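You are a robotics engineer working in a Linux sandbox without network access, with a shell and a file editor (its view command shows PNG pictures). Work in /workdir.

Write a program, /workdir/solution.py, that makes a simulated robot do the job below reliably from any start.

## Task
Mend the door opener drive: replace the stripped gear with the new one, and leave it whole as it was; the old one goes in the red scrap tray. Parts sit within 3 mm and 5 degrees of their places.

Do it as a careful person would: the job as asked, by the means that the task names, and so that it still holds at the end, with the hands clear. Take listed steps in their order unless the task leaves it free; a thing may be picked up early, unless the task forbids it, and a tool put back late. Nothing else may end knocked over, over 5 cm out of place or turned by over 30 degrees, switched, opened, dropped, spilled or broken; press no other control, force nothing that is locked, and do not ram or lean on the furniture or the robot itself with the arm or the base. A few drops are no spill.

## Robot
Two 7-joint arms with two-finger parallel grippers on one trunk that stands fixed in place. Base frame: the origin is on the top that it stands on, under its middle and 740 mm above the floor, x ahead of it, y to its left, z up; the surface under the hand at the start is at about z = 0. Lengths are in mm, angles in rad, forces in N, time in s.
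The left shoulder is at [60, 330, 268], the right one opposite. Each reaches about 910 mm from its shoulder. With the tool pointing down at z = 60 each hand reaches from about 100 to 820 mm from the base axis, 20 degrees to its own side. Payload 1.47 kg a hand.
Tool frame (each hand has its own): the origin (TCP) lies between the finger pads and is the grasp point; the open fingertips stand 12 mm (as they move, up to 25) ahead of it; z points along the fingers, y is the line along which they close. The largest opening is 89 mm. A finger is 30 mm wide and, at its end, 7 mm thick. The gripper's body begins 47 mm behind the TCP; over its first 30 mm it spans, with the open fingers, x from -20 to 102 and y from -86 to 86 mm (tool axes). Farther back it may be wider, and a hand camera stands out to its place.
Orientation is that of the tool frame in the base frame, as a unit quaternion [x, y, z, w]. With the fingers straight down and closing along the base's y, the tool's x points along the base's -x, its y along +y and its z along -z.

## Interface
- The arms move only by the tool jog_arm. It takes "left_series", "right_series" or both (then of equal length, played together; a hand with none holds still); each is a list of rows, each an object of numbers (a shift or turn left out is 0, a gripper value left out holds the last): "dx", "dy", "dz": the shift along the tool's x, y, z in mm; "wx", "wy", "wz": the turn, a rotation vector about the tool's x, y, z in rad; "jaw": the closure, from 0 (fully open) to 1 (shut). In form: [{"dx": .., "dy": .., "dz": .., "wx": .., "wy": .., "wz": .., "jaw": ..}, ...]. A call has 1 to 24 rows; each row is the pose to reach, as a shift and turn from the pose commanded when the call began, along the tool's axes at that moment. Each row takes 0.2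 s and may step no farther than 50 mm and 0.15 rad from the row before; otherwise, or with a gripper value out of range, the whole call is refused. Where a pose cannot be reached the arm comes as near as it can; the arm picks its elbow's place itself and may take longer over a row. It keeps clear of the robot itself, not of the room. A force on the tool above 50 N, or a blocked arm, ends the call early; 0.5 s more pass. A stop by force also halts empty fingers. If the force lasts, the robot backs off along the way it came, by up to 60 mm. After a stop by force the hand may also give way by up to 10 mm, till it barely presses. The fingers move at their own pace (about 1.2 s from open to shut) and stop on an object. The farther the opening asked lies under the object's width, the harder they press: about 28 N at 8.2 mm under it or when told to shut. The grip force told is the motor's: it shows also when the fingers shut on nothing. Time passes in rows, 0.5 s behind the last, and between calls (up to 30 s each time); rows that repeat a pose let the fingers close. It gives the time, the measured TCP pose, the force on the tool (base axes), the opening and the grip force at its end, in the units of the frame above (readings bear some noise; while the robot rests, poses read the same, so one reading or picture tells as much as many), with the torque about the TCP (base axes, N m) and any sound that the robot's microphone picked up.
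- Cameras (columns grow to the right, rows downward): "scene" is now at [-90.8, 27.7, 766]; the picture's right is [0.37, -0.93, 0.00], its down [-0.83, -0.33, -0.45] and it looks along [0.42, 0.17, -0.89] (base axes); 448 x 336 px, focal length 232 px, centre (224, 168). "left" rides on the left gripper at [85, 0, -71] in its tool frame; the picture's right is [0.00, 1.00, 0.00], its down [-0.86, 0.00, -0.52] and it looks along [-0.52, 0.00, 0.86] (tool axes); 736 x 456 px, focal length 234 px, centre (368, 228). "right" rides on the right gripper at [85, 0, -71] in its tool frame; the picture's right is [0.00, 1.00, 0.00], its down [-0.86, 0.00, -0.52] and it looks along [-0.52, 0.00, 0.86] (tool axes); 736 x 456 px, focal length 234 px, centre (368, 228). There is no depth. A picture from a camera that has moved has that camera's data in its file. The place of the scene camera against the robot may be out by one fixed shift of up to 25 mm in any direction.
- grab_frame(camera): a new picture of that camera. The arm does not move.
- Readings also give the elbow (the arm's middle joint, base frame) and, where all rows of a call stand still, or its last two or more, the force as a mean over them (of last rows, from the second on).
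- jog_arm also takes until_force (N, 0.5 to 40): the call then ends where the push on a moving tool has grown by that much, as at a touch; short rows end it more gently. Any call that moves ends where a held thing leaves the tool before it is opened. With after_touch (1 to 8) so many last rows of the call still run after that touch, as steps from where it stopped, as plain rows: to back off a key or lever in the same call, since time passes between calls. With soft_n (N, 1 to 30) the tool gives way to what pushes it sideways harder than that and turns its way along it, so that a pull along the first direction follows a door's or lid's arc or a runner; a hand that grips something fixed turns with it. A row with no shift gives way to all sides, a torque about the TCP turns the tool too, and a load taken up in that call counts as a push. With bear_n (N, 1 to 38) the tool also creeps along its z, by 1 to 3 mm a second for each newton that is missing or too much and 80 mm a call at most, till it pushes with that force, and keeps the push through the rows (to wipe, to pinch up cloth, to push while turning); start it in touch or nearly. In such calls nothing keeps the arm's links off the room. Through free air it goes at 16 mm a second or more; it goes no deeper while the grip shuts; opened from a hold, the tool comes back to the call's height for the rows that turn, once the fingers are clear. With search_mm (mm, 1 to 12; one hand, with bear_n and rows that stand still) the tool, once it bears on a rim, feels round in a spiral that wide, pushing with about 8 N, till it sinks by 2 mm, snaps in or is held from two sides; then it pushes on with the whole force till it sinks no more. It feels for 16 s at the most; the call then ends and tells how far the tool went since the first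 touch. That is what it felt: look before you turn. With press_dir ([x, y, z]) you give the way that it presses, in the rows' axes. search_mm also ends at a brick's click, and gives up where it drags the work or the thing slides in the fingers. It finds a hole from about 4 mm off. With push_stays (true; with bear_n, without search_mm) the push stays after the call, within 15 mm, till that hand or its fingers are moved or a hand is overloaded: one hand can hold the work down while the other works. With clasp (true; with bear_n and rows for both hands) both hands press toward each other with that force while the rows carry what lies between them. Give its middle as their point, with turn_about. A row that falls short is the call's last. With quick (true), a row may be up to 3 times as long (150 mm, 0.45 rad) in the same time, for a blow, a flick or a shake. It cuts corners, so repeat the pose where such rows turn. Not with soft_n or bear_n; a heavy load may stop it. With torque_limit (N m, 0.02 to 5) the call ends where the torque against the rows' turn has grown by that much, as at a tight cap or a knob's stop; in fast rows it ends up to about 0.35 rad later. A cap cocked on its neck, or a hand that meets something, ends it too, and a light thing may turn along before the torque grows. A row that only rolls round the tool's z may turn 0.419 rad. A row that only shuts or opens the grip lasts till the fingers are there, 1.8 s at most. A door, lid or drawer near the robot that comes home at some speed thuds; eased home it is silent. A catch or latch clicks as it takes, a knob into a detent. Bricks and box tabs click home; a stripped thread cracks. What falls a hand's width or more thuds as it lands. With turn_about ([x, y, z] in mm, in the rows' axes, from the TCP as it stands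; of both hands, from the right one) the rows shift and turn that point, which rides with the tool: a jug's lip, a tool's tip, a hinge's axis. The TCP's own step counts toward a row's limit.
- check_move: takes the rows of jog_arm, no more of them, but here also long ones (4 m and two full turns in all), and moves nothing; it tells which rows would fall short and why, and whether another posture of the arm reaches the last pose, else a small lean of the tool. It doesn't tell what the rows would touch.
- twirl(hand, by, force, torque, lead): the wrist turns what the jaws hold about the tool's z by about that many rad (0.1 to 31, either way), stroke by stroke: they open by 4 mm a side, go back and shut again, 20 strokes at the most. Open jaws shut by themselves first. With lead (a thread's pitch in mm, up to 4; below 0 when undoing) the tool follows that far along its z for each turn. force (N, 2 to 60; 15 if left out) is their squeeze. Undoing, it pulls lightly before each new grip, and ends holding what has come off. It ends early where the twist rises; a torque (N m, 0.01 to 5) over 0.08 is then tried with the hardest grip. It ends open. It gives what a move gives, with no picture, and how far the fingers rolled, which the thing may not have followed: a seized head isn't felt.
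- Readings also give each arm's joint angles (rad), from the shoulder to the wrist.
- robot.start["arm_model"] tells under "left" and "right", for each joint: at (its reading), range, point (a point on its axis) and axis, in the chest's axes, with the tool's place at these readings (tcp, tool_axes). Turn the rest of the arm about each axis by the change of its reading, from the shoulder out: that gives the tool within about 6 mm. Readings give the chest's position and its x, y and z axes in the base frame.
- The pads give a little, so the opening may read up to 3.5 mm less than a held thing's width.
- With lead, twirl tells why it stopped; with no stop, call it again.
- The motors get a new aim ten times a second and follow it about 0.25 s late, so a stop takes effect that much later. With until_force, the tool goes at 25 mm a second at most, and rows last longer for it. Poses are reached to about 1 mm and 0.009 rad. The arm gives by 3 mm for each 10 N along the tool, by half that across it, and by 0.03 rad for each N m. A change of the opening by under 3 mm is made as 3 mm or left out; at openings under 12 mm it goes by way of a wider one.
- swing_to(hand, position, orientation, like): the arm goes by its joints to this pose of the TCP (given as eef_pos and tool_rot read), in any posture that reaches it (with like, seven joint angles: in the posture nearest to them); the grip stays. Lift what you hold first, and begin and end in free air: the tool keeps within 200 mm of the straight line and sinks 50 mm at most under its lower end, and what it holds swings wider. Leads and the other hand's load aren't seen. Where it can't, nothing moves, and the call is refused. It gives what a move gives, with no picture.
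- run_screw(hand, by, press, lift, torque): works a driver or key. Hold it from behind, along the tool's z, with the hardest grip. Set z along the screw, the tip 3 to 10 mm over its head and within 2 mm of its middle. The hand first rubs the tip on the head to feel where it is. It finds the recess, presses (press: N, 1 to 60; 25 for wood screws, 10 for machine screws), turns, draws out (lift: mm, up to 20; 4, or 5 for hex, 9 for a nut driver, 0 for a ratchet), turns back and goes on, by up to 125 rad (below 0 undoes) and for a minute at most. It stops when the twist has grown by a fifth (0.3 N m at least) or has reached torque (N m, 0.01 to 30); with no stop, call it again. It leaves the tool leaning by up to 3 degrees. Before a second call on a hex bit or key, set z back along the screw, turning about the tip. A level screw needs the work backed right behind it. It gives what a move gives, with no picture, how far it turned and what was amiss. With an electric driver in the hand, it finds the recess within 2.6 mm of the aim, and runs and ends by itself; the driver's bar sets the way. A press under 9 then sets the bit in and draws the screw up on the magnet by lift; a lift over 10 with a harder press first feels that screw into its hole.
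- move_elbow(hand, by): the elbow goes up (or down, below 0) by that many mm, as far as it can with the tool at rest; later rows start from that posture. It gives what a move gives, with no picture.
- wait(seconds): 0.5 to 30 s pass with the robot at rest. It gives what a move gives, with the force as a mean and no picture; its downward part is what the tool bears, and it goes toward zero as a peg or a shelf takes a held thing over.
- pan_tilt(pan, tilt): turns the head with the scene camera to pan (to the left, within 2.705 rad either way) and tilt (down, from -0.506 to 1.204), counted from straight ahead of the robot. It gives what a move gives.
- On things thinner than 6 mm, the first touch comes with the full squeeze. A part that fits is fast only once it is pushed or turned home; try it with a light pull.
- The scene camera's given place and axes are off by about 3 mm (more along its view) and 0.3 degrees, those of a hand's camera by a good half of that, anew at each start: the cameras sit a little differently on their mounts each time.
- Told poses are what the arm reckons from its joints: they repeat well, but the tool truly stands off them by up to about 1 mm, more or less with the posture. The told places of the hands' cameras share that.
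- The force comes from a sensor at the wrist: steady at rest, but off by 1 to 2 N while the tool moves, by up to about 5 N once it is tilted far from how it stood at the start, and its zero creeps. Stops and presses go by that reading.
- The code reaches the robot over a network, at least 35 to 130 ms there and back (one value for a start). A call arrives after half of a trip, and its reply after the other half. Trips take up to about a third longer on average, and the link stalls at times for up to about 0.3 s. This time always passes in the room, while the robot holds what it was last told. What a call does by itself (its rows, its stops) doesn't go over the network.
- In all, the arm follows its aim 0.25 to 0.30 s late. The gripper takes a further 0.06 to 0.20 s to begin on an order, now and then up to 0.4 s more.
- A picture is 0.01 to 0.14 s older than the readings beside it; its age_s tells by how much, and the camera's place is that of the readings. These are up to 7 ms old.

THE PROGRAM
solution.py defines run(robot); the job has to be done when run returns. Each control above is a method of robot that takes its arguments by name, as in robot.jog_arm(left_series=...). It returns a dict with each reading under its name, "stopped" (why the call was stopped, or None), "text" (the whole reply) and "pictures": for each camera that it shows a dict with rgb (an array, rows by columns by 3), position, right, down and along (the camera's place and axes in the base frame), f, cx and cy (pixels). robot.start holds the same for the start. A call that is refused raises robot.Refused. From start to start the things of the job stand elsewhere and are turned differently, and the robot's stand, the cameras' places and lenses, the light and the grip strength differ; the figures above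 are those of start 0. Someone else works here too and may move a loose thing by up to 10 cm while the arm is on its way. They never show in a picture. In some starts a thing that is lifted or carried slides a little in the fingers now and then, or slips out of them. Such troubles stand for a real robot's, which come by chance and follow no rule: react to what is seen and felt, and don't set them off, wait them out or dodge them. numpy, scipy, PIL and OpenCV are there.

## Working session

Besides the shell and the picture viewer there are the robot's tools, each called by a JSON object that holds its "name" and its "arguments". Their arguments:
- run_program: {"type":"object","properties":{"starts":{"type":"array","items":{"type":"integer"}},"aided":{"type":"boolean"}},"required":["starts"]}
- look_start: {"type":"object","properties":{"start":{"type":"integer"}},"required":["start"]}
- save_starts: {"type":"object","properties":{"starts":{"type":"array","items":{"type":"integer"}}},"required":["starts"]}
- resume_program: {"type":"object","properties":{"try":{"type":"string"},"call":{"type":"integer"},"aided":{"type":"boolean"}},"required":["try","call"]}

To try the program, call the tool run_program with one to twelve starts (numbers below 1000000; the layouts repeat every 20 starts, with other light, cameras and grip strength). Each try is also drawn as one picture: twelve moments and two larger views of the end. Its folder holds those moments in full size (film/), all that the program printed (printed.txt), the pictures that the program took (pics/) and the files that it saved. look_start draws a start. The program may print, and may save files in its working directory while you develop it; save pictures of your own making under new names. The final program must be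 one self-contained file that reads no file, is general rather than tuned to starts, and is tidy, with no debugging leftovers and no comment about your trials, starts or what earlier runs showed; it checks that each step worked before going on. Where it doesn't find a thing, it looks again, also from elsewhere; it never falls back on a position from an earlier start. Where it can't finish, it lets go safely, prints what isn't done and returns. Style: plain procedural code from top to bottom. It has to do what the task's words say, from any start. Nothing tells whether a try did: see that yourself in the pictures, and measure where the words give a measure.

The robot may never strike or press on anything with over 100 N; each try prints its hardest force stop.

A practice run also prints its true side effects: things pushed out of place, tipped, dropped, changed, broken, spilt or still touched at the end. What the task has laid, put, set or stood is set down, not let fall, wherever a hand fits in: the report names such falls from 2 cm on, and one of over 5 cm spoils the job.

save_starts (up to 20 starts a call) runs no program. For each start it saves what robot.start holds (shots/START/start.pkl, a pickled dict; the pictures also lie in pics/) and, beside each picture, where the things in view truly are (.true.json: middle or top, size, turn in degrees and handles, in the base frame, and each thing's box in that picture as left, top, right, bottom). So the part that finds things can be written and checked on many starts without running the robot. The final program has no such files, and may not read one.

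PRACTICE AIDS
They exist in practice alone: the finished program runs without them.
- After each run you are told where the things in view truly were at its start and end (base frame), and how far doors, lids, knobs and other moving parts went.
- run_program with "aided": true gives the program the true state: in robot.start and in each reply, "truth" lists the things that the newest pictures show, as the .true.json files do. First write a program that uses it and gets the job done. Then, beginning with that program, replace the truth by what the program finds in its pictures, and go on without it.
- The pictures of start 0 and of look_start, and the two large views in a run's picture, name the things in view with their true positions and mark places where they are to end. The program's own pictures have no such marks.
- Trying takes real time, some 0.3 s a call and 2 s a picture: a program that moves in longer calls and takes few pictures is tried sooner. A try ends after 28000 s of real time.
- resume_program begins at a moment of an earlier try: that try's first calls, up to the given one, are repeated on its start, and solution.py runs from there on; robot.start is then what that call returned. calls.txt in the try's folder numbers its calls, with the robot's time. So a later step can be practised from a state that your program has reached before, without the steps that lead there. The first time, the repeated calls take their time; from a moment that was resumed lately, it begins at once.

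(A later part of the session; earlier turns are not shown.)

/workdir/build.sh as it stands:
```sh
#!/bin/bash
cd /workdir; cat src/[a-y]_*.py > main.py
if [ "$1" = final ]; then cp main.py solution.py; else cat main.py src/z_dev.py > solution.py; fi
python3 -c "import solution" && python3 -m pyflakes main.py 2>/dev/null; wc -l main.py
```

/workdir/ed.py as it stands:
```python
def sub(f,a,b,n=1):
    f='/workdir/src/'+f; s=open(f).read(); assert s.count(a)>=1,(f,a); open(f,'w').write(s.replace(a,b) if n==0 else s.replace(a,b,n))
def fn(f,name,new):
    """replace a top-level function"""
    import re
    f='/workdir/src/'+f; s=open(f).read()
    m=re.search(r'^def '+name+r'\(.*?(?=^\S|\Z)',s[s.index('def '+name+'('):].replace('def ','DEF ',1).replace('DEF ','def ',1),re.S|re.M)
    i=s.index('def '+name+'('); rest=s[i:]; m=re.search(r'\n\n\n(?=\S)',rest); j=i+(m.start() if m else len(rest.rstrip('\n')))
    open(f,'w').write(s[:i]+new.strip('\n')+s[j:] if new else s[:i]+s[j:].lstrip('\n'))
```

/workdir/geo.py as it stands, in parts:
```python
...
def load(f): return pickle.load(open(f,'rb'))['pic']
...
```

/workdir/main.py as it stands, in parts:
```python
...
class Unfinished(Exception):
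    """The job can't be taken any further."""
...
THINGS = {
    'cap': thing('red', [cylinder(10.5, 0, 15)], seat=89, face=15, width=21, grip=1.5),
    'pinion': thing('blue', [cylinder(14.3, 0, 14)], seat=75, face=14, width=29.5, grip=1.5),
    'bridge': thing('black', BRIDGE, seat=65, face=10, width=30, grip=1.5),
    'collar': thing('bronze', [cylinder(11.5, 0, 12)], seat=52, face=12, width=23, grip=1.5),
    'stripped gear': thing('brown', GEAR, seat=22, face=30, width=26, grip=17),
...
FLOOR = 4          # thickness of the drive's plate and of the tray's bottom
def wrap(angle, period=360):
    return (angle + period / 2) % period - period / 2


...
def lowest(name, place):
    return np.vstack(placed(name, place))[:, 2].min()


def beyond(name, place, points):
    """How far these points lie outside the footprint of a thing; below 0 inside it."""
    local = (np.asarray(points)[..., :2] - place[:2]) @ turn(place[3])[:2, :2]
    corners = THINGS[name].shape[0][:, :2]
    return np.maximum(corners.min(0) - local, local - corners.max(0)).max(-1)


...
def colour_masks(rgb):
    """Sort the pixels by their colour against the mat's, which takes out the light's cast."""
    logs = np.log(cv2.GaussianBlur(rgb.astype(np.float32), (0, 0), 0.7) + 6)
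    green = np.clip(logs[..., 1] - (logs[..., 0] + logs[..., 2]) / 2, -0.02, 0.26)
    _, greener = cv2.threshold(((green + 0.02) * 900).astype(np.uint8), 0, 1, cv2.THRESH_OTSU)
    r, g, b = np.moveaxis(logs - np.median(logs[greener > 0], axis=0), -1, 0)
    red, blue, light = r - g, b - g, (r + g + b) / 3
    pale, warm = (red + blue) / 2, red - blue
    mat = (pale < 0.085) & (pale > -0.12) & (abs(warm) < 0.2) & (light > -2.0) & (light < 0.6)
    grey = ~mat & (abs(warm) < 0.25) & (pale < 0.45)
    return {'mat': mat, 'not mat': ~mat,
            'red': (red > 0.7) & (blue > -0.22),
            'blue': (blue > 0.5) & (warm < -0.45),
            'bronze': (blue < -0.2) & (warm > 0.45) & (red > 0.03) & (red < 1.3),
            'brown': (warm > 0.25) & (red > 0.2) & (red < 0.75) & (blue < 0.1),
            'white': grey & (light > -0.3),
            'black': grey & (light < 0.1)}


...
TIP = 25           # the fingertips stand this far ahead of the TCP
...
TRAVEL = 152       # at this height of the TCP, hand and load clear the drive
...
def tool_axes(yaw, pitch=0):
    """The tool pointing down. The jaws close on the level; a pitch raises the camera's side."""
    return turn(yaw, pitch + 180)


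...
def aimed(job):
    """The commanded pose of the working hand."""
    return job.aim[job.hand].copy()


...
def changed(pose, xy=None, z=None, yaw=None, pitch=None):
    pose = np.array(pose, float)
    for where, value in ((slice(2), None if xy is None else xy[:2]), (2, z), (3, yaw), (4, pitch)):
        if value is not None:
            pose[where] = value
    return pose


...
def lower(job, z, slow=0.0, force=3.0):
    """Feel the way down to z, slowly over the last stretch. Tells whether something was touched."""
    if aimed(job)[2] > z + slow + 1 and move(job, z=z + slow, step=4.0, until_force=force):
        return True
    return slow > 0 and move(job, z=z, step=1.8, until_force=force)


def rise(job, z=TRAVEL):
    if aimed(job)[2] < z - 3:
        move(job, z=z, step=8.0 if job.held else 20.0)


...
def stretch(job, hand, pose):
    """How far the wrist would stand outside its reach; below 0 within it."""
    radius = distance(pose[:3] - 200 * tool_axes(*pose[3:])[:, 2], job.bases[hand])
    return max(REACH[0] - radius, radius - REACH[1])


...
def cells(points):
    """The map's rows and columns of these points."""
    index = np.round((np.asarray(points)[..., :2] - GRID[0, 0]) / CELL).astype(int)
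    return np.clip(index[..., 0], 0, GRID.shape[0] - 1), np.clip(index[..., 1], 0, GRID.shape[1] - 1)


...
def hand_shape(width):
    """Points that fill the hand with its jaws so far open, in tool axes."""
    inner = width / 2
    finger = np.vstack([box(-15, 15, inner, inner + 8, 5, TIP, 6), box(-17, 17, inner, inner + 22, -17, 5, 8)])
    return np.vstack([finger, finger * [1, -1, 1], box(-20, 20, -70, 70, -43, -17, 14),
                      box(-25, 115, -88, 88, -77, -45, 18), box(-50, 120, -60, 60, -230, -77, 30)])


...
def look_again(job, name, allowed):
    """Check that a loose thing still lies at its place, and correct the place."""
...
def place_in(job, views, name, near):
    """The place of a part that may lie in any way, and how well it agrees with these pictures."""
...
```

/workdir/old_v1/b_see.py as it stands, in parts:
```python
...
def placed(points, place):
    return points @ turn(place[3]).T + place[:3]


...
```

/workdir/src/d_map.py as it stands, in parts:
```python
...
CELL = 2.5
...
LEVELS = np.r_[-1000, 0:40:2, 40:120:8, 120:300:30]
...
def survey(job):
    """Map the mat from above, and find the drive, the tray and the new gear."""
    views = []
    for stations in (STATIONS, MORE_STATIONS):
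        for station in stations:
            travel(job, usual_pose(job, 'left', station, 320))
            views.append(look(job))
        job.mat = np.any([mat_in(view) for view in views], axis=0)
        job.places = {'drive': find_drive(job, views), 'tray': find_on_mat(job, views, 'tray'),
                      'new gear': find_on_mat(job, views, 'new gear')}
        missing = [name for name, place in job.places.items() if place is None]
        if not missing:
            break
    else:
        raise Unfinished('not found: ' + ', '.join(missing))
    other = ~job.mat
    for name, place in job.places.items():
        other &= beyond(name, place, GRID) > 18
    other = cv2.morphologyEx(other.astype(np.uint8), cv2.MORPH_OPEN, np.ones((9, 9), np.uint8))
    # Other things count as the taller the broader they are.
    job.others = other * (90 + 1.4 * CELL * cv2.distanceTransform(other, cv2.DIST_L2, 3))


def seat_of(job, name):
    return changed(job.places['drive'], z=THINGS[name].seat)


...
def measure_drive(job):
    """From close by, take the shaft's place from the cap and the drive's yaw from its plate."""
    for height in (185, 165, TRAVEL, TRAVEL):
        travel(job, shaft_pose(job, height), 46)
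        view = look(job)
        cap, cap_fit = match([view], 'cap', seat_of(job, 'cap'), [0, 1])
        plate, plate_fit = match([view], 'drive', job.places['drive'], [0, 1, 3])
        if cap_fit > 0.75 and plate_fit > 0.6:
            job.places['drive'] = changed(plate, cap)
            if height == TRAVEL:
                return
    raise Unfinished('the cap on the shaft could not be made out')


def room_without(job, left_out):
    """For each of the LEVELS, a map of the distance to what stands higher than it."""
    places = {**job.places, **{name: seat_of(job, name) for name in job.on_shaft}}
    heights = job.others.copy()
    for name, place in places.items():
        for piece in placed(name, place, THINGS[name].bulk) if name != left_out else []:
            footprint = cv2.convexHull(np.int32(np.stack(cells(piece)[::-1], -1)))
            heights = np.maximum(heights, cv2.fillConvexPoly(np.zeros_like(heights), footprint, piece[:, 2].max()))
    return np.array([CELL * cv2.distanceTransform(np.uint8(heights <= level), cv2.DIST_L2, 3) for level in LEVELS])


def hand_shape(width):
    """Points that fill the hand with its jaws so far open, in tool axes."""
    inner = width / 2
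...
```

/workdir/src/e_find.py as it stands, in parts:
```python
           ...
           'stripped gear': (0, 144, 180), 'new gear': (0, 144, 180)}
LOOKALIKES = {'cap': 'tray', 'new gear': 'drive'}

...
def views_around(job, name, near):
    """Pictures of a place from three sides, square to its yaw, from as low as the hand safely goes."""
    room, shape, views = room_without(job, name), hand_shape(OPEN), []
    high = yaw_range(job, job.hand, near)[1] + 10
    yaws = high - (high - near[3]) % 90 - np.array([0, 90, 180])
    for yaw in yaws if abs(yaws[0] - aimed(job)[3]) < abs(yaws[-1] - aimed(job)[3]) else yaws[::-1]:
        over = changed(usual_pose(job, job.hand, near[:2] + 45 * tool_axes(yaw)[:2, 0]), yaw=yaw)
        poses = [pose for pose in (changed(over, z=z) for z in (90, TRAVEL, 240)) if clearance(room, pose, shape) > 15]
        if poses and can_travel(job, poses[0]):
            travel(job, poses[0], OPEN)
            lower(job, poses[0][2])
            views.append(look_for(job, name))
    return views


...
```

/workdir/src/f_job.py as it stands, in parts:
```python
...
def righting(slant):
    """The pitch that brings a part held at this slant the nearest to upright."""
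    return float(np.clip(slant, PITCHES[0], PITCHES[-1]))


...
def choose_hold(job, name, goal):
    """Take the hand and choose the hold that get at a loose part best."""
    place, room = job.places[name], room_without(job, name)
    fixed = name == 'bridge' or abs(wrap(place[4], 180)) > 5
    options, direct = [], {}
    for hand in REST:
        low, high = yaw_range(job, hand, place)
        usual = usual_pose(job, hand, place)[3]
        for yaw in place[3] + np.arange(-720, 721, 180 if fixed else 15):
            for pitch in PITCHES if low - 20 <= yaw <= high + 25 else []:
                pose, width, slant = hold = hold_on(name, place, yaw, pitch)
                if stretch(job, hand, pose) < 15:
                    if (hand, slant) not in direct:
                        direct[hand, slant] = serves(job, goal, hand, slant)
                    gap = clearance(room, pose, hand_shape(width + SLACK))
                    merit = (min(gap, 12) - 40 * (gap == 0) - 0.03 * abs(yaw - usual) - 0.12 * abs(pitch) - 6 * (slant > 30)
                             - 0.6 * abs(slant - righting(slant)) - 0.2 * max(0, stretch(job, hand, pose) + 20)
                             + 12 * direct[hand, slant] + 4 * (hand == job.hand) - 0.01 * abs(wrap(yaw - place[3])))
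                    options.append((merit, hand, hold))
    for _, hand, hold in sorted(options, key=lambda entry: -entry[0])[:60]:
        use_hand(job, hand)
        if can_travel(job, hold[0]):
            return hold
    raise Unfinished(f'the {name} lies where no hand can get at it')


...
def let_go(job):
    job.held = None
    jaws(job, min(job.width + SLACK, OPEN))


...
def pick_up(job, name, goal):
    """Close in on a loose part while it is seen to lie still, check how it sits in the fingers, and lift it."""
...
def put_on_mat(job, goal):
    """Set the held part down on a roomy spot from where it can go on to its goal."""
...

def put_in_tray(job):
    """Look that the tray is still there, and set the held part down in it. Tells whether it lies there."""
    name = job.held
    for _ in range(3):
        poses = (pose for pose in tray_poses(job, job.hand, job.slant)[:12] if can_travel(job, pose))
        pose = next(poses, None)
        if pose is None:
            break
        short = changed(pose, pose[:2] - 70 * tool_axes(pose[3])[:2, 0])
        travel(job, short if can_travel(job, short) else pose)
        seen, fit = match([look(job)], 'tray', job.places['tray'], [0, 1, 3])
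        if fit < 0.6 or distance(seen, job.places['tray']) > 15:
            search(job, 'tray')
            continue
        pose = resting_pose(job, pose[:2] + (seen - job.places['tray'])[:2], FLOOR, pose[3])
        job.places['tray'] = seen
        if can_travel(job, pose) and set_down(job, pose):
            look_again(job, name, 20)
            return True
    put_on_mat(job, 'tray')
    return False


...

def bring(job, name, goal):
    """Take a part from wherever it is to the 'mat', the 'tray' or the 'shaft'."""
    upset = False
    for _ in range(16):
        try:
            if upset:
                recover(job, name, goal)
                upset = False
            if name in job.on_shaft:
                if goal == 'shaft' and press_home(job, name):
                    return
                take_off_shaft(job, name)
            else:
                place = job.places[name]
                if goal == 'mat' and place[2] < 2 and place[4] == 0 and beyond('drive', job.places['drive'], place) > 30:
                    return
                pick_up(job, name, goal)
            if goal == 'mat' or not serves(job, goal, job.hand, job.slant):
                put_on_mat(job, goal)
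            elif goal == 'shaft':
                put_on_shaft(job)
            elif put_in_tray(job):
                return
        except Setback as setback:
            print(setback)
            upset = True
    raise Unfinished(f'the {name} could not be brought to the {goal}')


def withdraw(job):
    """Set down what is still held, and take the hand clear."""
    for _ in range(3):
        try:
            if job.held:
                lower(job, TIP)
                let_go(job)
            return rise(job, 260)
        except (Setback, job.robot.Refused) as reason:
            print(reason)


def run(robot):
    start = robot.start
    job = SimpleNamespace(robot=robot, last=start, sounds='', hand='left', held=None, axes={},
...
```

View /workdir/tmp/o.png

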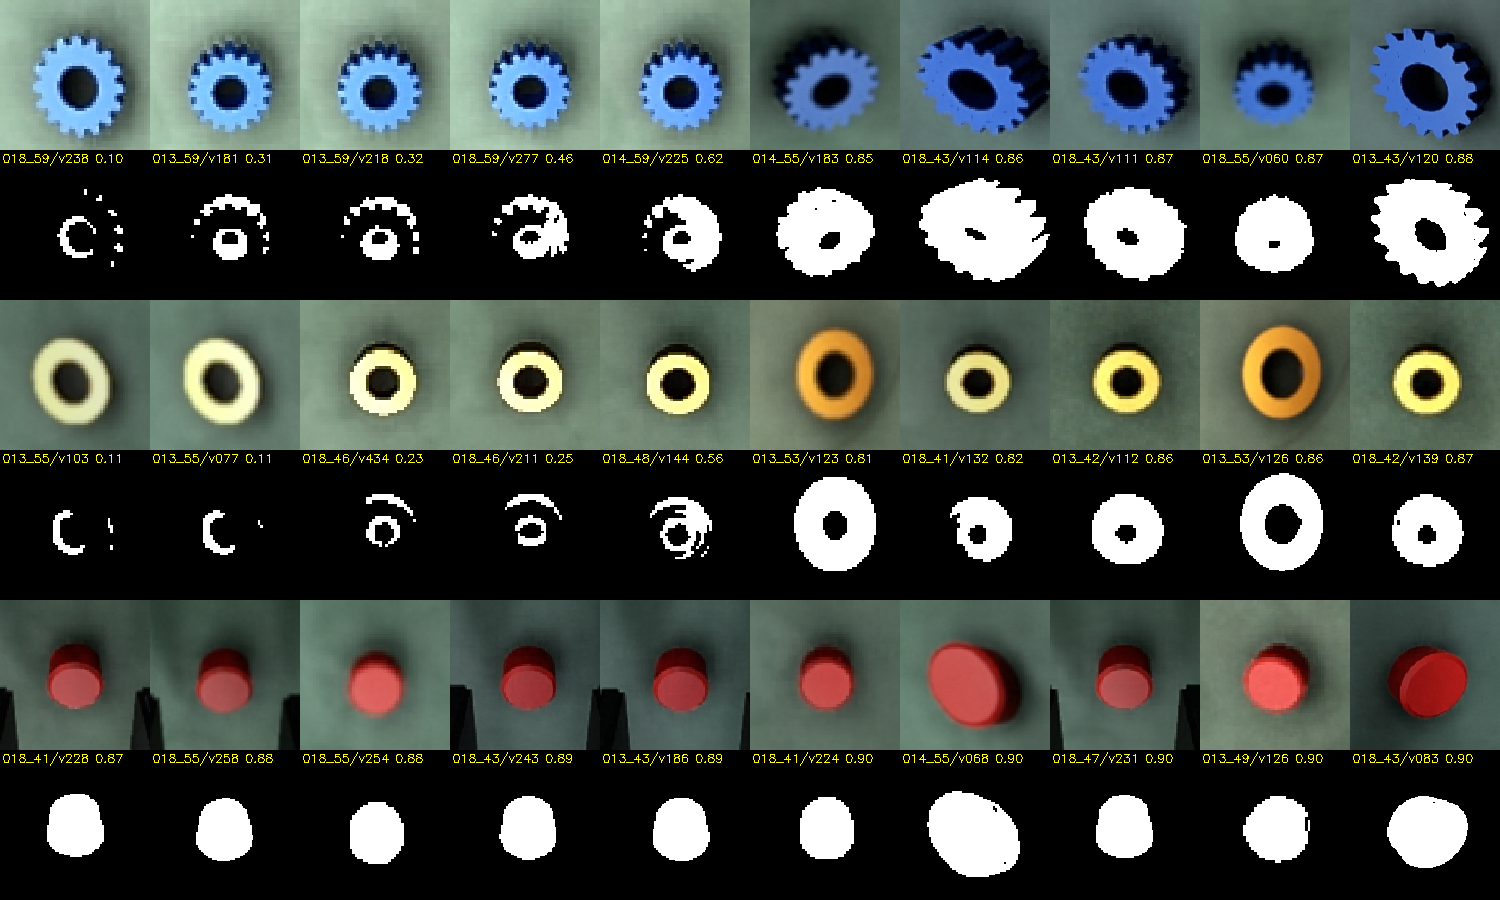

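```bash
cd /workdir && cat > tmp/c5.py <<'E'
import pickle, numpy as np, cv2
R=pickle.load(open('tmp/c4.pkl','rb'))
C={'cap0':(0,0,255),'pinion0':(255,0,0),'collar0':(0,190,220),'bridge0':(0,0,0),'new gear0':(160,160,160),'new gear1':(200,160,200),'stripped gear0':(30,80,140),'stripped gear1':(60,140,60)}
ims=[]
for fx,fy,xl,yl,lab in ((lambda r:r[3],lambda r:r[4],(-0.6,1.8),(-1.3,1.1),'red/blue'),(lambda r:r[3]-r[4],lambda r:r[5],(-1.4,1.8),(-1.8,1.4),'warm/light')):
    im=np.full((720,720,3),255,np.uint8); P=lambda x,y:(int((x-xl[0])/(xl[1]-xl[0])*720),int(720-(y-yl[0])/(yl[1]-yl[0])*720))
    for g in np.arange(-2,2,0.2):
        cv2.line(im,P(g,-3),P(g,3),(225,)*3); cv2.line(im,P(-3,g),P(3,g),(225,)*3)
        cv2.putText(im,'%.1f'%g,(P(g,0)[0]-10,715),0,0.35,(0,0,0)); cv2.putText(im,'%.1f'%g,(0,P(0,g)[1]),0,0.35,(0,0,0))
    for r in R: cv2.circle(im,P(fx(r),fy(r)),2,C[r[1]],-1)
    cv2.putText(im,lab,(300,20),0,0.6,(0,0,0)); ims.append(im)
cv2.imwrite('tmp/o.png',np.hstack(ims))
for n in C:
    a=np.array([r[2:] for r in R if r[1]==n]); print(n,len(a),'notmat fit',np.percentile(a[:,0],[5,50]).round(2),'min rgb max',a[:,4:].min(1).max())
E
python3 tmp/c5.py
```

```text
cap0 364 notmat fit [0.76 0.87] min rgb max 129.5556640625
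pinion0 264 notmat fit [0.79 0.87] min rgb max 154.72265625
collar0 265 notmat fit [0.79 0.87] min rgb max 207.98388671875
bridge0 99 notmat fit [0.88 0.93] min rgb max 122.375
new gear0 330 notmat fit [0.85 0.9 ] min rgb max 254.9677734375
new gear1 330 notmat fit [0.85 0.9 ] min rgb max 254.9833984375
stripped gear0 108 notmat fit [0.87 0.91] min rgb max 125.6455078125
stripped gear1 108 notmat fit [0.87 0.91] min rgb max 120.591796875
```

View /workdir/tmp/o.png

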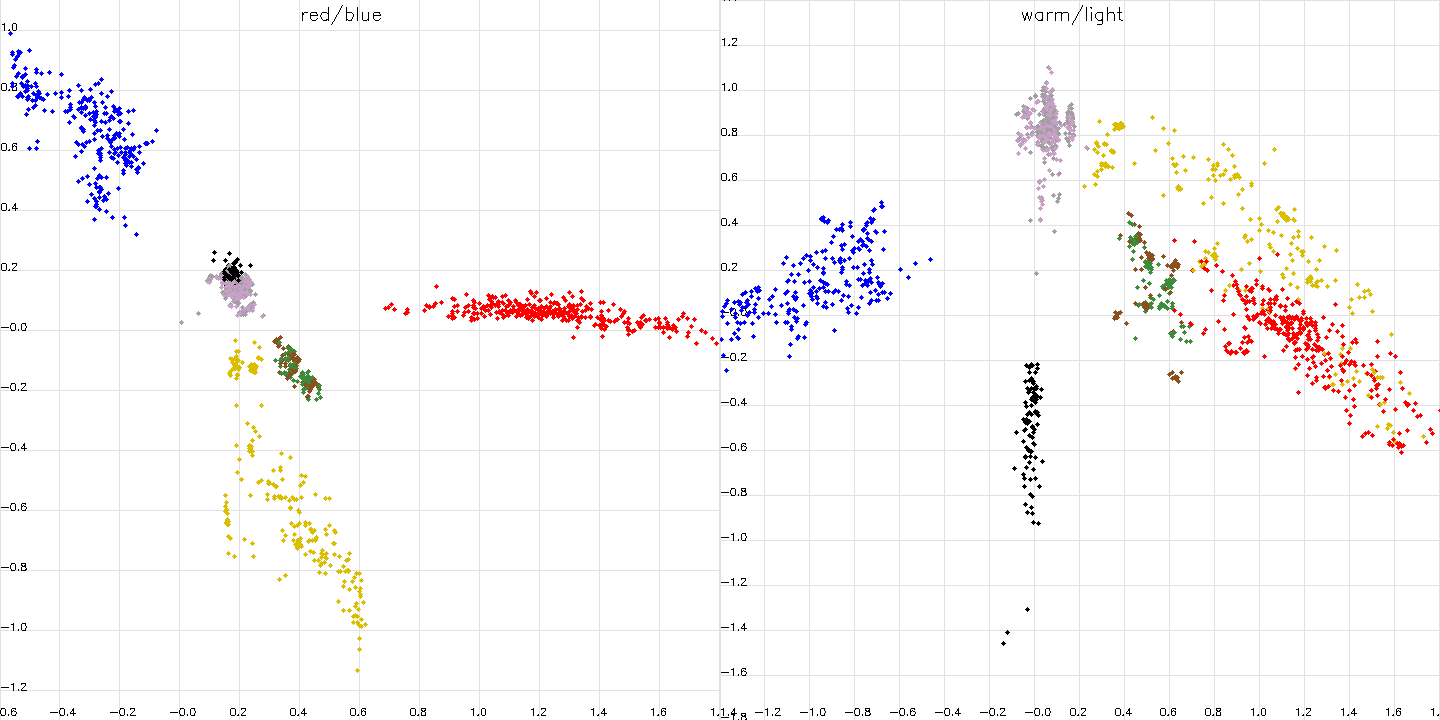

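```bash
cd /workdir && cat ed.py && python3 - <<'E'
from ed import sub
sub('src/b_see.py',"""    return {'mat': mat, 'not mat': ~mat,
            'red': (red > 0.7) & (blue > -0.22),
            'blue': (blue > 0.5) & (warm < -0.45),
            'bronze': (blue < -0.2) & (warm > 0.45) & (red > 0.03) & (red < 1.3),
""","""    # Each colour's second term lets in the faces that glare washes out.
    return {'mat': mat, 'not mat': ~mat,
            'red': (red > 0.7) & (blue > -0.22) | (red > 0.45) & (blue > -0.02) & (light > -0.3),
            'blue': (blue > 0.5) & (warm < -0.45) | (warm < -0.28) & (light > -0.2),
            'bronze': (blue < -0.2) & (warm > 0.45) & (red > 0.03) & (red < 1.3)
            | (blue < 0.03) & (warm > 0.12) & (red < 0.33) & (light > 0.25) & ~mat,
""")
E
./build.sh; OMP_NUM_THREADS=1 python3 tmp/c2.py 012 013 014 015 016 017 018
python3 - <<'E'
import numpy as np, cv2, sys
sys.path.insert(0,'/workdir')
import main as M
m=np.load('runs/017_start2/map.npy').astype(float)
im=np.dstack([m[1]*0.9,m[0]*120,m[1]*0.9]).clip(0,255).astype(np.uint8)
pose=np.array([391,529,88.2,-129.6,-25]); pts=M.hand_shape(39)@M.tool_axes(*pose[3:]).T+pose[:3]
r,c=M.cells(pts); im[r,c]=(0,255,255)
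im=cv2.resize(im[::-1,::-1],None,fx=2,fy=2,interpolation=cv2.INTER_NEAREST)
a=cv2.imread('runs/017_start2/v070.png'); b=cv2.imread('runs/017_start2/v006.png')
top=np.hstack([a,b]); out=np.zeros((top.shape[0]+im.shape[0],top.shape[1],3),np.uint8); out[:top.shape[0]]=top; out[top.shape[0]:,:im.shape[1]]=im
cv2.imwrite('tmp/o.png',out)
import pickle
t=pickle.load(open('runs/017_start2/v006.pkl','rb'))['truth']; print([x for x in t if x['name']=='leaflet'])
E
```

```text
def sub(f,a,b,n=1):
    f='/workdir/src/'+f; s=open(f).read(); assert s.count(a)>=1,(f,a); open(f,'w').write(s.replace(a,b) if n==0 else s.replace(a,b,n))
def fn(f,name,new):
    """replace a top-level function"""
    import re
    f='/workdir/src/'+f; s=open(f).read()
    m=re.search(r'^def '+name+r'\(.*?(?=^\S|\Z)',s[s.index('def '+name+'('):].replace('def ','DEF ',1).replace('DEF ','def ',1),re.S|re.M)
    i=s.index('def '+name+'('); rest=s[i:]; m=re.search(r'\n\n\n(?=\S)',rest); j=i+(m.start() if m else len(rest.rstrip('\n')))
    open(f,'w').write(s[:i]+new.strip('\n')+s[j:] if new else s[:i]+s[j:].lstrip('\n'))
1059 main.py
2484
cap 212 fit pct [0.86 0.87 0.89 0.92 0.94] err [1.3 2.9 4.4]
     012_start41/v175.pkl 0.86 0.4 None
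     012_start41/v195.pkl 0.87 0.3 None
     018_start41/v228.pkl 0.87 0.9 None
     016_start14/v217.pkl 0.87 1.6 None
     012_start41/v214.pkl 0.88 0.4 None
     012_start41/v233.pkl 0.88 0.5 None
pinion 144 fit pct [0.1  0.32 0.61 0.9  0.92] err [ 1.6  3.8 10.5]
     018_start59/v238.pkl 0.1 10.5 None
     013_start59/v181.pkl 0.31 2.7 None
     013_start59/v218.pkl 0.32 3.0 None
     013_start59/v290.pkl 0.34 2.5 None
     013_start59/v253.pkl 0.35 3.4 None
     018_start59/v277.pkl 0.46 2.8 None
bridge 71 fit pct [0.79 0.85 0.9  0.92 0.94] err [1.8 4.5 4.9]
     015_start7/v151.pkl 0.79 1.1 None
     015_start7/v188.pkl 0.87 1.1 None
     015_start2/v097.pkl 0.88 2.7 None
     013_start43/v091.pkl 0.89 4.6 None
     013_start43/v094.pkl 0.91 4.9 None
     012_start41/v127.pkl 0.91 2.6 None
collar 194 fit pct [0.11 0.11 0.15 0.38 0.92] err [2.2 6.2 7.8]
     013_start55/v103.pkl 0.11 6.0 [ 89.  94.  74.  75. 100.  85.]
     013_start55/v077.pkl 0.11 6.0 [109. 114.  96.  84. 112.  95.]
     013_start55/v233.pkl 0.11 6.4 [107. 113.  97.  87. 115.  98.]
     013_start55/v133.pkl 0.12 6.2 [119. 125. 101.  86. 115.  98.]
     013_start55/v200.pkl 0.12 5.8 [106. 112.  86.  90. 119. 101.]
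     013_start55/v087.pkl 0.12 5.4 [114. 116.  81.  79. 104.  89.]
stripped gear 97 fit pct [0.89 0.89 0.89 0.9  0.94] err [1.1 1.9 3.4]
     018_start45/v102.pkl 0.89 0.8 None
     013_start45/v084.pkl 0.89 0.4 None
     013_start45/v125.pkl 0.89 0.0 None
     013_start45/v142.pkl 0.89 0.3 None
     013_start45/v081.pkl 0.89 0.5 None
     013_start45/v122.pkl 0.89 0.6 None
new gear 128 fit pct [0.84 0.85 0.86 0.88 0.89] err [1.8 4.6 6.4]
     018_start53/v111.pkl 0.84 3.2 None
     014_start51/v130.pkl 0.84 0.9 None
     015_start9/v144.pkl 0.85 4.1 None
     018_start42/v111.pkl 0.86 1.7 None
     018_start45/v136.pkl 0.86 1.9 None
     014_start51/v101.pkl 0.86 0.5 None
[{'name': 'leaflet', 'centre': [511.0, 302.0, 133.0], 'size': [420.0, 193.0, 265.0], 'yaw': -83.0, 'tilt': 0, 'foot_top_z': [0.0, 265.0]}]Traceback (most recent call last):
  File "<stdin>", line 2, in <module>
  File "/workdir/ed.py", line 2, in sub
    f='/workdir/src/'+f; s=open(f).read(); assert s.count(a)>=1,(f,a); open(f,'w').write(s.replace(a,b) if n==0 else s.replace(a,b,n))
                           ~~~~^^^
FileNotFoundError: [Errno 2] No such file or directory: '/workdir/src/src/b_see.py'
```

View /workdir/tmp/o.png

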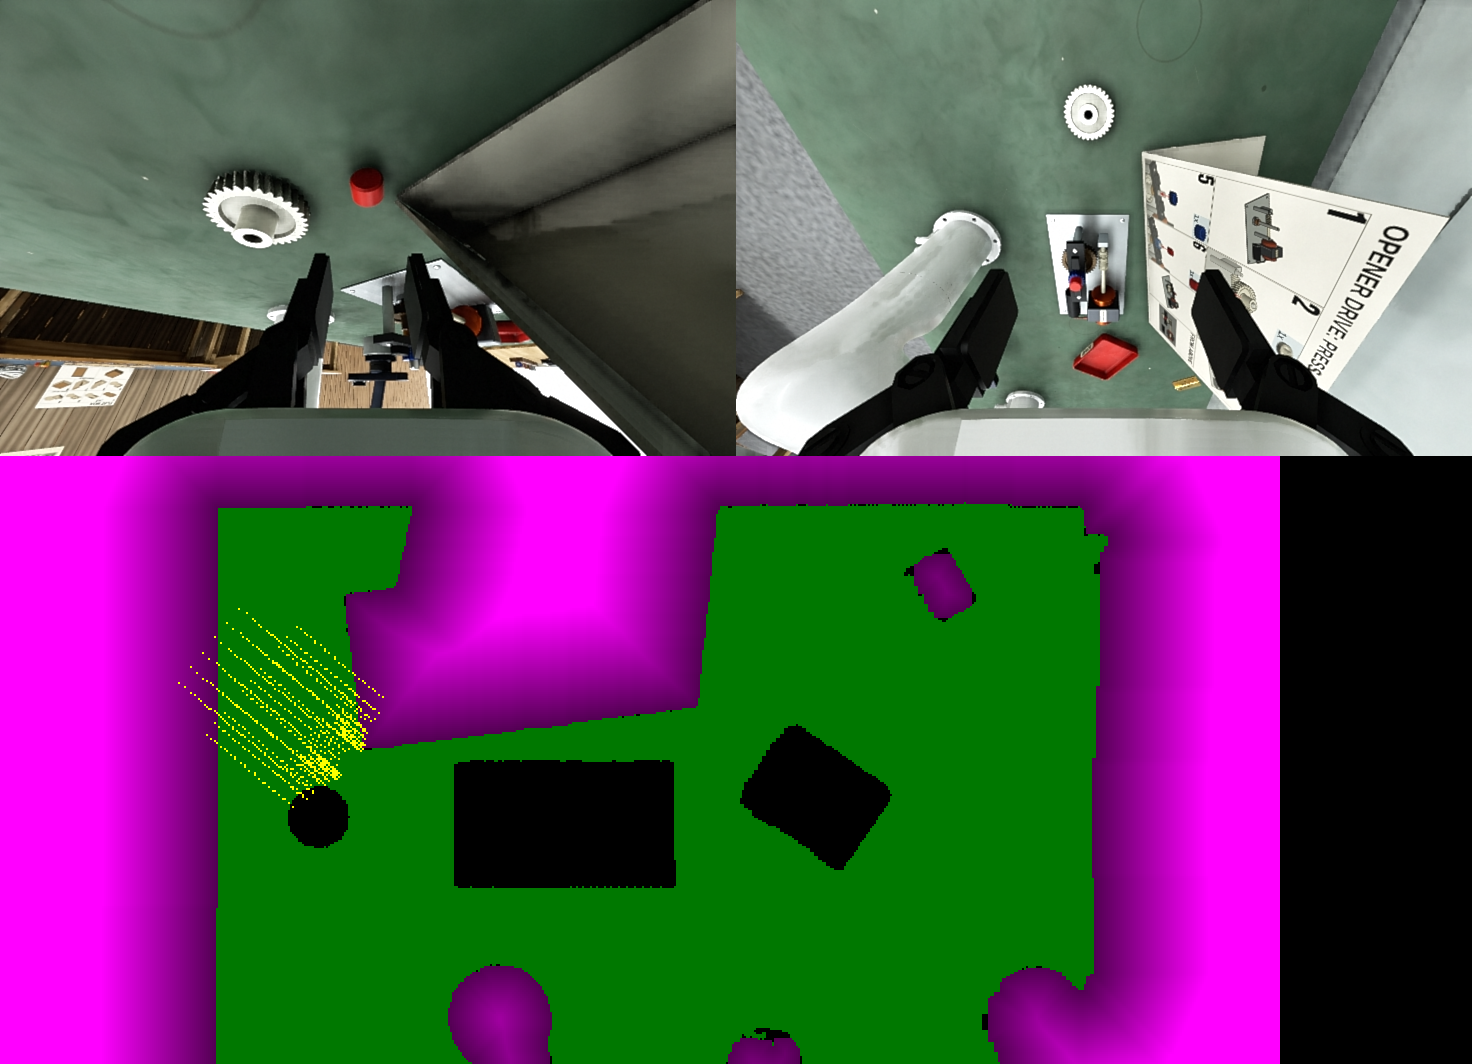

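```bash
cd /workdir && python3 - <<'E'
from ed import sub, fn
sub('b_see.py',"""    return {'mat': mat, 'not mat': ~mat,
            'red': (red > 0.7) & (blue > -0.22),
            'blue': (blue > 0.5) & (warm < -0.45),
            'bronze': (blue < -0.2) & (warm > 0.45) & (red > 0.03) & (red < 1.3),
""","""    glaring_red = (red > 0.45) & (blue > -0.02) & (light > -0.3)
    glaring_blue = (warm < -0.28) & (light > -0.2)
    glaring_bronze = ~mat & (blue < 0.03) & (warm > 0.12) & (red < 0.33) & (light > 0.25)
    return {'mat': mat, 'not mat': ~mat,
            'red': (red > 0.7) & (blue > -0.22) | glaring_red,
            'blue': (blue > 0.5) & (warm < -0.45) | glaring_blue,
            'bronze': (blue < -0.2) & (warm > 0.45) & (red > 0.03) & (red < 1.3) | glaring_bronze,
""")
sub('d_map.py',"""    # Other things count as the taller the broader they are.
    job.others = other * (90 + 1.4 * CELL * cv2.distanceTransform(other, cv2.DIST_L2, 3))
""","""    # Other things count as rising steeply from the side that faces the robot, as the leaflet does.
    depth = np.zeros(other.shape)
    for row in range(1, len(depth)):
        depth[row] = (depth[row - 1] + CELL) * other[row]
    job.others = other * np.clip(2.8 * cv2.dilate(depth, np.ones((1, 13), np.uint8)) + 20, 80, 280)
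""")
sub('d_map.py',"""            job.places['drive'] = changed(plate, cap)
            if height == TRAVEL:
                return
""","""            job.places['drive'] = changed(plate, cap)
            if height == TRAVEL:
                return job.places.update({name: seat_of(job, name) for name in job.on_shaft})
""")
fn('d_map.py','room_without','''
def room_without(job, left_out):
    """For each of the LEVELS, a map of the distance to what stands higher than it; below 0 within that."""
    heights = job.others.copy()
    for name, place in job.places.items():
        for piece in placed(name, place, THINGS[name].bulk) if name != left_out else []:
            footprint = cv2.convexHull(np.int32(np.stack(cells(piece)[::-1], -1)))
            heights = np.maximum(heights, cv2.fillConvexPoly(np.zeros_like(heights), footprint, piece[:, 2].max()))
    free = np.uint8(heights <= LEVELS[:, None, None])
    to_things, to_free = (np.array([cv2.distanceTransform(level, cv2.DIST_L2, 3) for level in side])
                          for side in (free, 1 - free))
    return CELL * (to_things - np.minimum(to_free, 20))
''')
sub('e_find.py',"LOOKALIKES = {'cap': 'tray', 'new gear': 'drive'}","LOOKALIKES = {'cap': 'tray', 'collar': 'stripped gear', 'new gear': 'drive'}")
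sub('f_job.py',"""                    merit = (min(gap, 12) - 40 * (gap == 0) - 0.03 * abs(yaw - usual) - 0.12 * abs(pitch) - 6 * (slant > 30)
                             - 0.6 * abs(slant - righting(slant)) - 0.2 * max(0, stretch(job, hand, pose) + 20)
                             + 12 * direct[hand, slant] + 4 * (hand == job.hand) - 0.01 * abs(wrap(yaw - place[3])))
""","""                    roomy = min(gap, 12) if gap > 0 else 2 * gap - 35
                    handy = (4 * (hand == job.hand) - 0.03 * abs(yaw - usual) - 0.01 * abs(wrap(yaw - place[3]))
                             - 0.12 * abs(pitch) - 0.2 * max(0, stretch(job, hand, pose) + 20))
                    useful = 12 * direct[hand, slant] - 0.6 * abs(slant - righting(slant)) - 6 * (slant > 30)
                    merit = roomy + handy + useful - 4 * sum(abs(yaw - failed) < 55 for failed in job.failed_yaws)
""")
sub('f_job.py',"""    upset = False
    for _ in range(16):""","""    upset, job.failed_yaws = False, []
    for _ in range(16):""")
sub('f_job.py',"""            print(setback)
            upset = True
""","""            print(setback)
            job.failed_yaws.append(aimed(job)[3])
            upset = True
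""")
E
./build.sh; OMP_NUM_THREADS=1 python3 tmp/c2.py 012 013 014 015 016 017 018; python3 tmp/c3.py pinion collar cap >/dev/null; cat tmp/t5.py | head -50; ls runs/01[5-8]_start*/ex_* | wc -l
```

```text
1070 main.py
2484
cap 212 fit pct [0.89 0.9  0.91 0.93 0.94] err [1.3 2.9 4.3]
     013_start51/v065.pkl 0.89 0.5 None
     012_start41/v175.pkl 0.89 0.5 None
     016_start14/v217.pkl 0.9 1.8 None
     012_start41/v233.pkl 0.9 0.5 None
     012_start41/v195.pkl 0.9 0.3 None
     018_start43/v083.pkl 0.9 2.1 None
pinion 144 fit pct [0.88 0.89 0.9  0.92 0.93] err [1.9 4.1 5.1]
     013_start49/v173.pkl 0.88 2.6 None
     015_start7/v151.pkl 0.89 1.2 None
     015_start9/v164.pkl 0.89 3.3 None
     014_start51/v189.pkl 0.89 5.1 None
     015_start2/v055.pkl 0.89 4.1 None
     013_start42/v112.pkl 0.89 1.5 None
bridge 71 fit pct [0.79 0.85 0.9  0.92 0.94] err [1.8 4.5 4.9]
     015_start7/v151.pkl 0.79 1.1 None
     015_start7/v188.pkl 0.87 1.1 None
     015_start2/v097.pkl 0.88 2.7 None
     013_start43/v091.pkl 0.89 4.6 None
     013_start43/v094.pkl 0.91 4.9 None
     012_start41/v127.pkl 0.91 2.6 None
collar 194 fit pct [0.69 0.81 0.88 0.93 0.94] err [1.9 3.2 4.1]
     018_start46/v628.pkl 0.69 1.7 [255. 255. 204. 123. 149. 124.]
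     018_start46/v434.pkl 0.75 1.6 [255. 255. 196. 119. 146. 120.]
     013_start53/v123.pkl 0.81 2.1 [231. 160.  53. 102. 119. 100.]
     015_start9/v109.pkl 0.83 1.8 [242. 213. 101.  78. 107.  93.]
     013_start42/v112.pkl 0.86 0.8 [255. 241. 117.  86. 108.  89.]
     013_start53/v126.pkl 0.86 2.0 [230. 154.  49. 102. 119. 100.]
stripped gear 97 fit pct [0.89 0.89 0.89 0.9  0.94] err [1.1 1.9 3.4]
     018_start45/v102.pkl 0.89 0.8 None
     013_start45/v084.pkl 0.89 0.4 None
     013_start45/v125.pkl 0.89 0.0 None
     013_start45/v142.pkl 0.89 0.3 None
     013_start45/v081.pkl 0.89 0.5 None
     013_start45/v122.pkl 0.89 0.6 None
new gear 128 fit pct [0.84 0.85 0.86 0.88 0.89] err [1.8 4.6 6.4]
     018_start53/v111.pkl 0.84 3.2 None
     014_start51/v130.pkl 0.84 0.9 None
     015_start9/v144.pkl 0.85 4.1 None
     018_start42/v111.pkl 0.86 1.7 None
     018_start45/v136.pkl 0.86 1.9 None
     014_start51/v101.pkl 0.86 0.5 None
import sys; sys.path.insert(0,'/workdir/tmp'); sys.path.insert(0,'/workdir')
from exm import *
rows=[]
for f in sys.argv[1:]:
    d=lde(f); t=d['truth']; r=max(24,max(t['size'])*0.8)
    rows.append(np.hstack([crop(v,t['centre'],r,200) for v in d['views']]+[crop(v,t['centre'],r,200,paint(v)) for v in d['views']]))
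cv2.imwrite('tmp/m.png',np.vstack(rows)[:,:,::-1])
103
```

View /workdir/tmp/o.png

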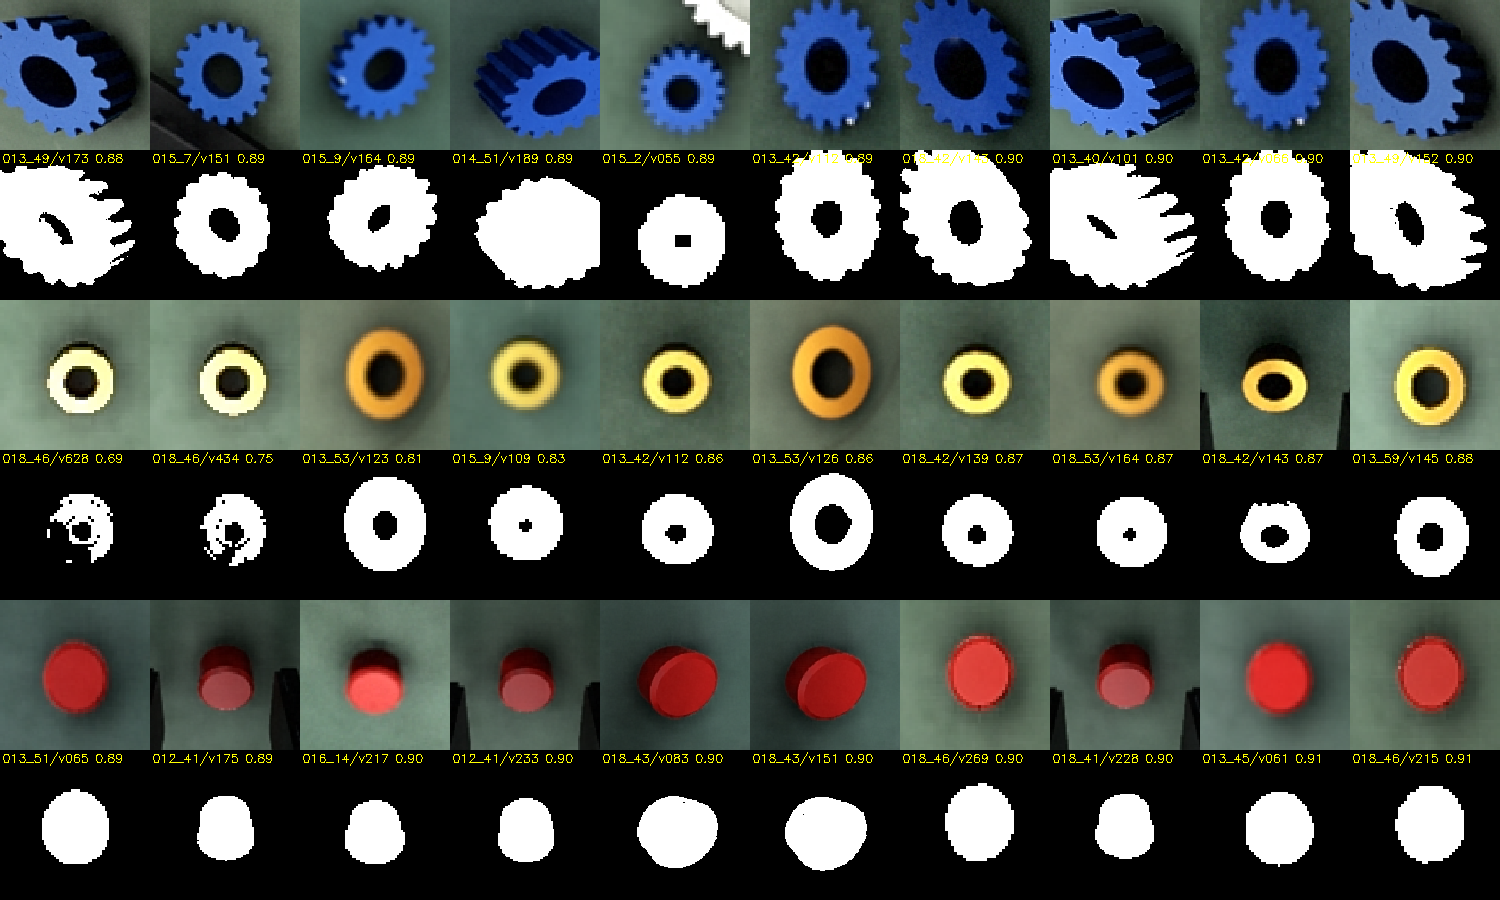

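```bash
cd /workdir && python3 - <<'E'
from ed import sub
sub('b_see.py',"glaring_bronze = ~mat & (blue < 0.03) & (warm > 0.12) & (red < 0.33) & (light > 0.25)","glaring_bronze = (red > 0.1) & (red < 0.33) & (blue < 0.04) & (warm > 0.12) & (light > 0.25)")
E
./build.sh; cat tmp/exm.py | head -30; cat > tmp/t7.py <<'E'
import sys, pickle, glob, numpy as np, cv2
from multiprocessing import Pool
from types import SimpleNamespace as NS
sys.path.insert(0,'/workdir')
import main as M
np.set_printoptions(suppress=True,precision=1,linewidth=200)
def one(f):
    d=pickle.load(open(f,'rb')); t=d['truth']
    if not t or not d['views']: return None
    views=[NS(**v) for v in d['views']]
    for v in views: v.masks=M.colour_masks(v.rgb)
    job=NS(places={'drive':d['drive'],'tray':d['tray']})
    p,fit=M.place_in(job,views,d['name'],d['near'])
    mid=p[:3]+[0,0,M.THINGS[d['name']].height/2]
    e=np.linalg.norm(mid-t['centre']); tl=abs(abs(p[4])-t['tilt'])
    if d['name'] in('collar','pinion'): tl=min(tl,abs(180-abs(p[4])-t['tilt']))
    return f[14:],d['name'],p,fit,e,tl,t['centre'],t['tilt']
if __name__=='__main__':
    fs=sorted(f for r in sys.argv[1:] for f in glob.glob(f'/workdir/runs/{r}_start*/ex_*.pkl'))
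    with Pool(2) as P: R=[r for r in P.map(one,fs) if r]
    bad=[r for r in R if (r[4]>5 or r[5]>15 or r[3]<0.7)]
    print(len(R),'cases',len(bad),'off')
    for r in bad: print(r[0],r[2],'fit %.2f err %.1f'%(r[3],r[4]),'true',r[6],r[7])
    for r in R:
        if r[1]=='bridge': print('   ',r[0],r[2],'fit %.2f'%r[3],r[6],r[7])
E
time OMP_NUM_THREADS=1 python3 tmp/t7.py 014 015 016 017
```

```text
1070 main.py
import sys; sys.path.insert(0,'/workdir')
from tv import *
def lde(f):
    d=pickle.load(open(f,'rb')); vs=[]
    for w in d['views']:
        v=SimpleNamespace(**w); v.masks=colour_masks(v.rgb); vs.append(v)
    d['views']=vs; return d
def crop(v,c,r,size=150,im=None):
    p=project(v,np.array(c,float)); k=v.f*r/np.linalg.norm(v.position-c)
    M=np.float32([[size/2/k,0,size/2-p[0]*size/2/k],[0,size/2/k,size/2-p[1]*size/2/k]])
    return cv2.warpAffine(v.rgb if im is None else im,M,(size,size),flags=cv2.INTER_CUBIC)
if __name__=='__main__':
    tiles=[]
    for f in sys.argv[1:]:
        d=lde(f); t=d['truth']
        if not t or t['centre'][2]<0: continue
        ims=[crop(v,t['centre'],max(30,max(t['size'])*0.8)) for v in d['views']]
        while len(ims)<3: ims.append(np.zeros((150,150,3),np.uint8))
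        im=np.ascontiguousarray(np.hstack(ims)); cv2.putText(im,'%s t%d z%d'%(f.split('_start')[1].replace('/ex_',' ')[:-4],t['tilt'],t['centre'][2]),(2,12),0,0.45,(255,255,0),1); tiles.append(im)
    while len(tiles)%4: tiles.append(tiles[0]*0)
    cv2.imwrite('tmp/m.png',np.vstack([np.hstack(tiles[i:i+4]) for i in range(0,len(tiles),4)])[:,:,::-1])
65 cases 6 off
015_start1/ex_bridge_104.pkl [362.   25.5   4.   56.8   0. ] fit 0.39 err 62.7 true [300.0, 34.0, 12.0] 5
015_start2/ex_cap_043.pkl [299.  317.4  40.1   0.    0. ] fit 0.67 err 2.5 true [298.0, 319.0, 46.0] 90
015_start6/ex_collar_130.pkl [382.7  -7.2   4.    0.    0. ] fit 0.52 err 51.2 true [375.0, 32.0, 42.0] 0
015_start8/ex_newgear_204.pkl [113.9 234.    4.8 395.3 144. ] fit 0.22 err 6.2 true [110.0, 234.0, 15.0] 0
015_start9/ex_cap_043.pkl [131.  326.9   3.   55.2  90. ] fit 0.59 err 5.0 true [136.0, 327.0, 10.0] 90
017_start2/ex_cap_142.pkl [375.  616.    3.   -5.5  90. ] fit 0.89 err 2.5 true [375.0, 616.0, 8.0] 180
    015_start1/ex_bridge_104.pkl [362.   25.5   4.   56.8   0. ] fit 0.39 [300.0, 34.0, 12.0] 5
    015_start2/ex_bridge_097.pkl [147.   70.7   0.  122.7   0. ] fit 0.87 [148.0, 72.0, 10.0] 0
    015_start6/ex_bridge_104.pkl [374.7 434.1   0.  124.4   0. ] fit 0.90 [374.0, 435.0, 10.0] 0
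    015_start7/ex_bridge_109.pkl [243.8  27.6   0.  115.3   0. ] fit 0.95 [244.0, 27.0, 10.0] 0
    015_start8/ex_bridge_106.pkl [ 287.2  102.1    0.   101.5 -180. ] fit 0.86 [286.0, 101.0, 10.0] 180
    015_start9/ex_bridge_096.pkl [293.8 378.7   4.   68.6   0. ] fit 0.89 [293.0, 378.0, 14.0] 0
real	0m14.961s
user	0m28.022s
sys	0m0.238s
```

```bash
cd /workdir && python3 - <<'E'
from ed import sub, fn
sub('f_job.py',"""    place, room = job.places[name], room_without(job, name)
    fixed =""","""    place, room = job.places[name], room_without(job, name)
    if name == 'bridge' and abs(place[4]) > 90:
        raise Unfinished('the bridge lies upside down, and is too long to be tipped over')
    fixed =""")
sub('f_job.py','''def bring(job, name, goal):''','''def lies_at(job, name, goal):
    """Whether a loose part is as good as brought to its goal."""
    place = job.places[name]
    if goal == 'tray':
        return beyond('tray', job.places['tray'], place) < -30 and lowest(name, place) < FLOOR + 3
    return goal == 'mat' and place[2] < 2 and place[4] == 0 and beyond('drive', job.places['drive'], place) > 30


def bring(job, name, goal):''')
sub('f_job.py',"""            else:
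                place = job.places[name]
                if goal == 'mat' and place[2] < 2 and place[4] == 0 and beyond('drive', job.places['drive'], place) > 30:
                    return
                pick_up(job, name, goal)
""","""            elif lies_at(job, name, goal):
                return
            else:
                pick_up(job, name, goal)
""")
sub('f_job.py',"""            elif put_in_tray(job):
                return
""","""            else:
                put_in_tray(job)
""")
sub('f_job.py',"""and set the held part down in it. Tells whether it lies there.""","""and set the held part down in it, or else on the mat.""")
sub('f_job.py',"""            look_again(job, name, 20)
            return True
    put_on_mat(job, 'tray')
    return False
""","""            return look_again(job, name, 20)
    put_on_mat(job, 'tray')
""")
fn('f_job.py','withdraw','''
def withdraw(job):
    """Set down what is still held, on the mat or else right below, and take the hand clear."""
    for attempt in range(3):
        try:
            if job.held and attempt == 0:
                put_on_mat(job, 'mat')
            elif job.held:
                lower(job, TIP)
                let_go(job)
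            return rise(job, 260)
        except (Unfinished, Setback, job.robot.Refused) as reason:
            print(reason)
''')
E
echo "drop:pinion:mat:tumble drop:collar:shaft:tumble drop:stripped_gear:tray:tumble drop:new_gear:shaft:tumble drop:bridge:shaft:flat" > mode.txt; ./build.sh
```

```text
1079 main.py
```

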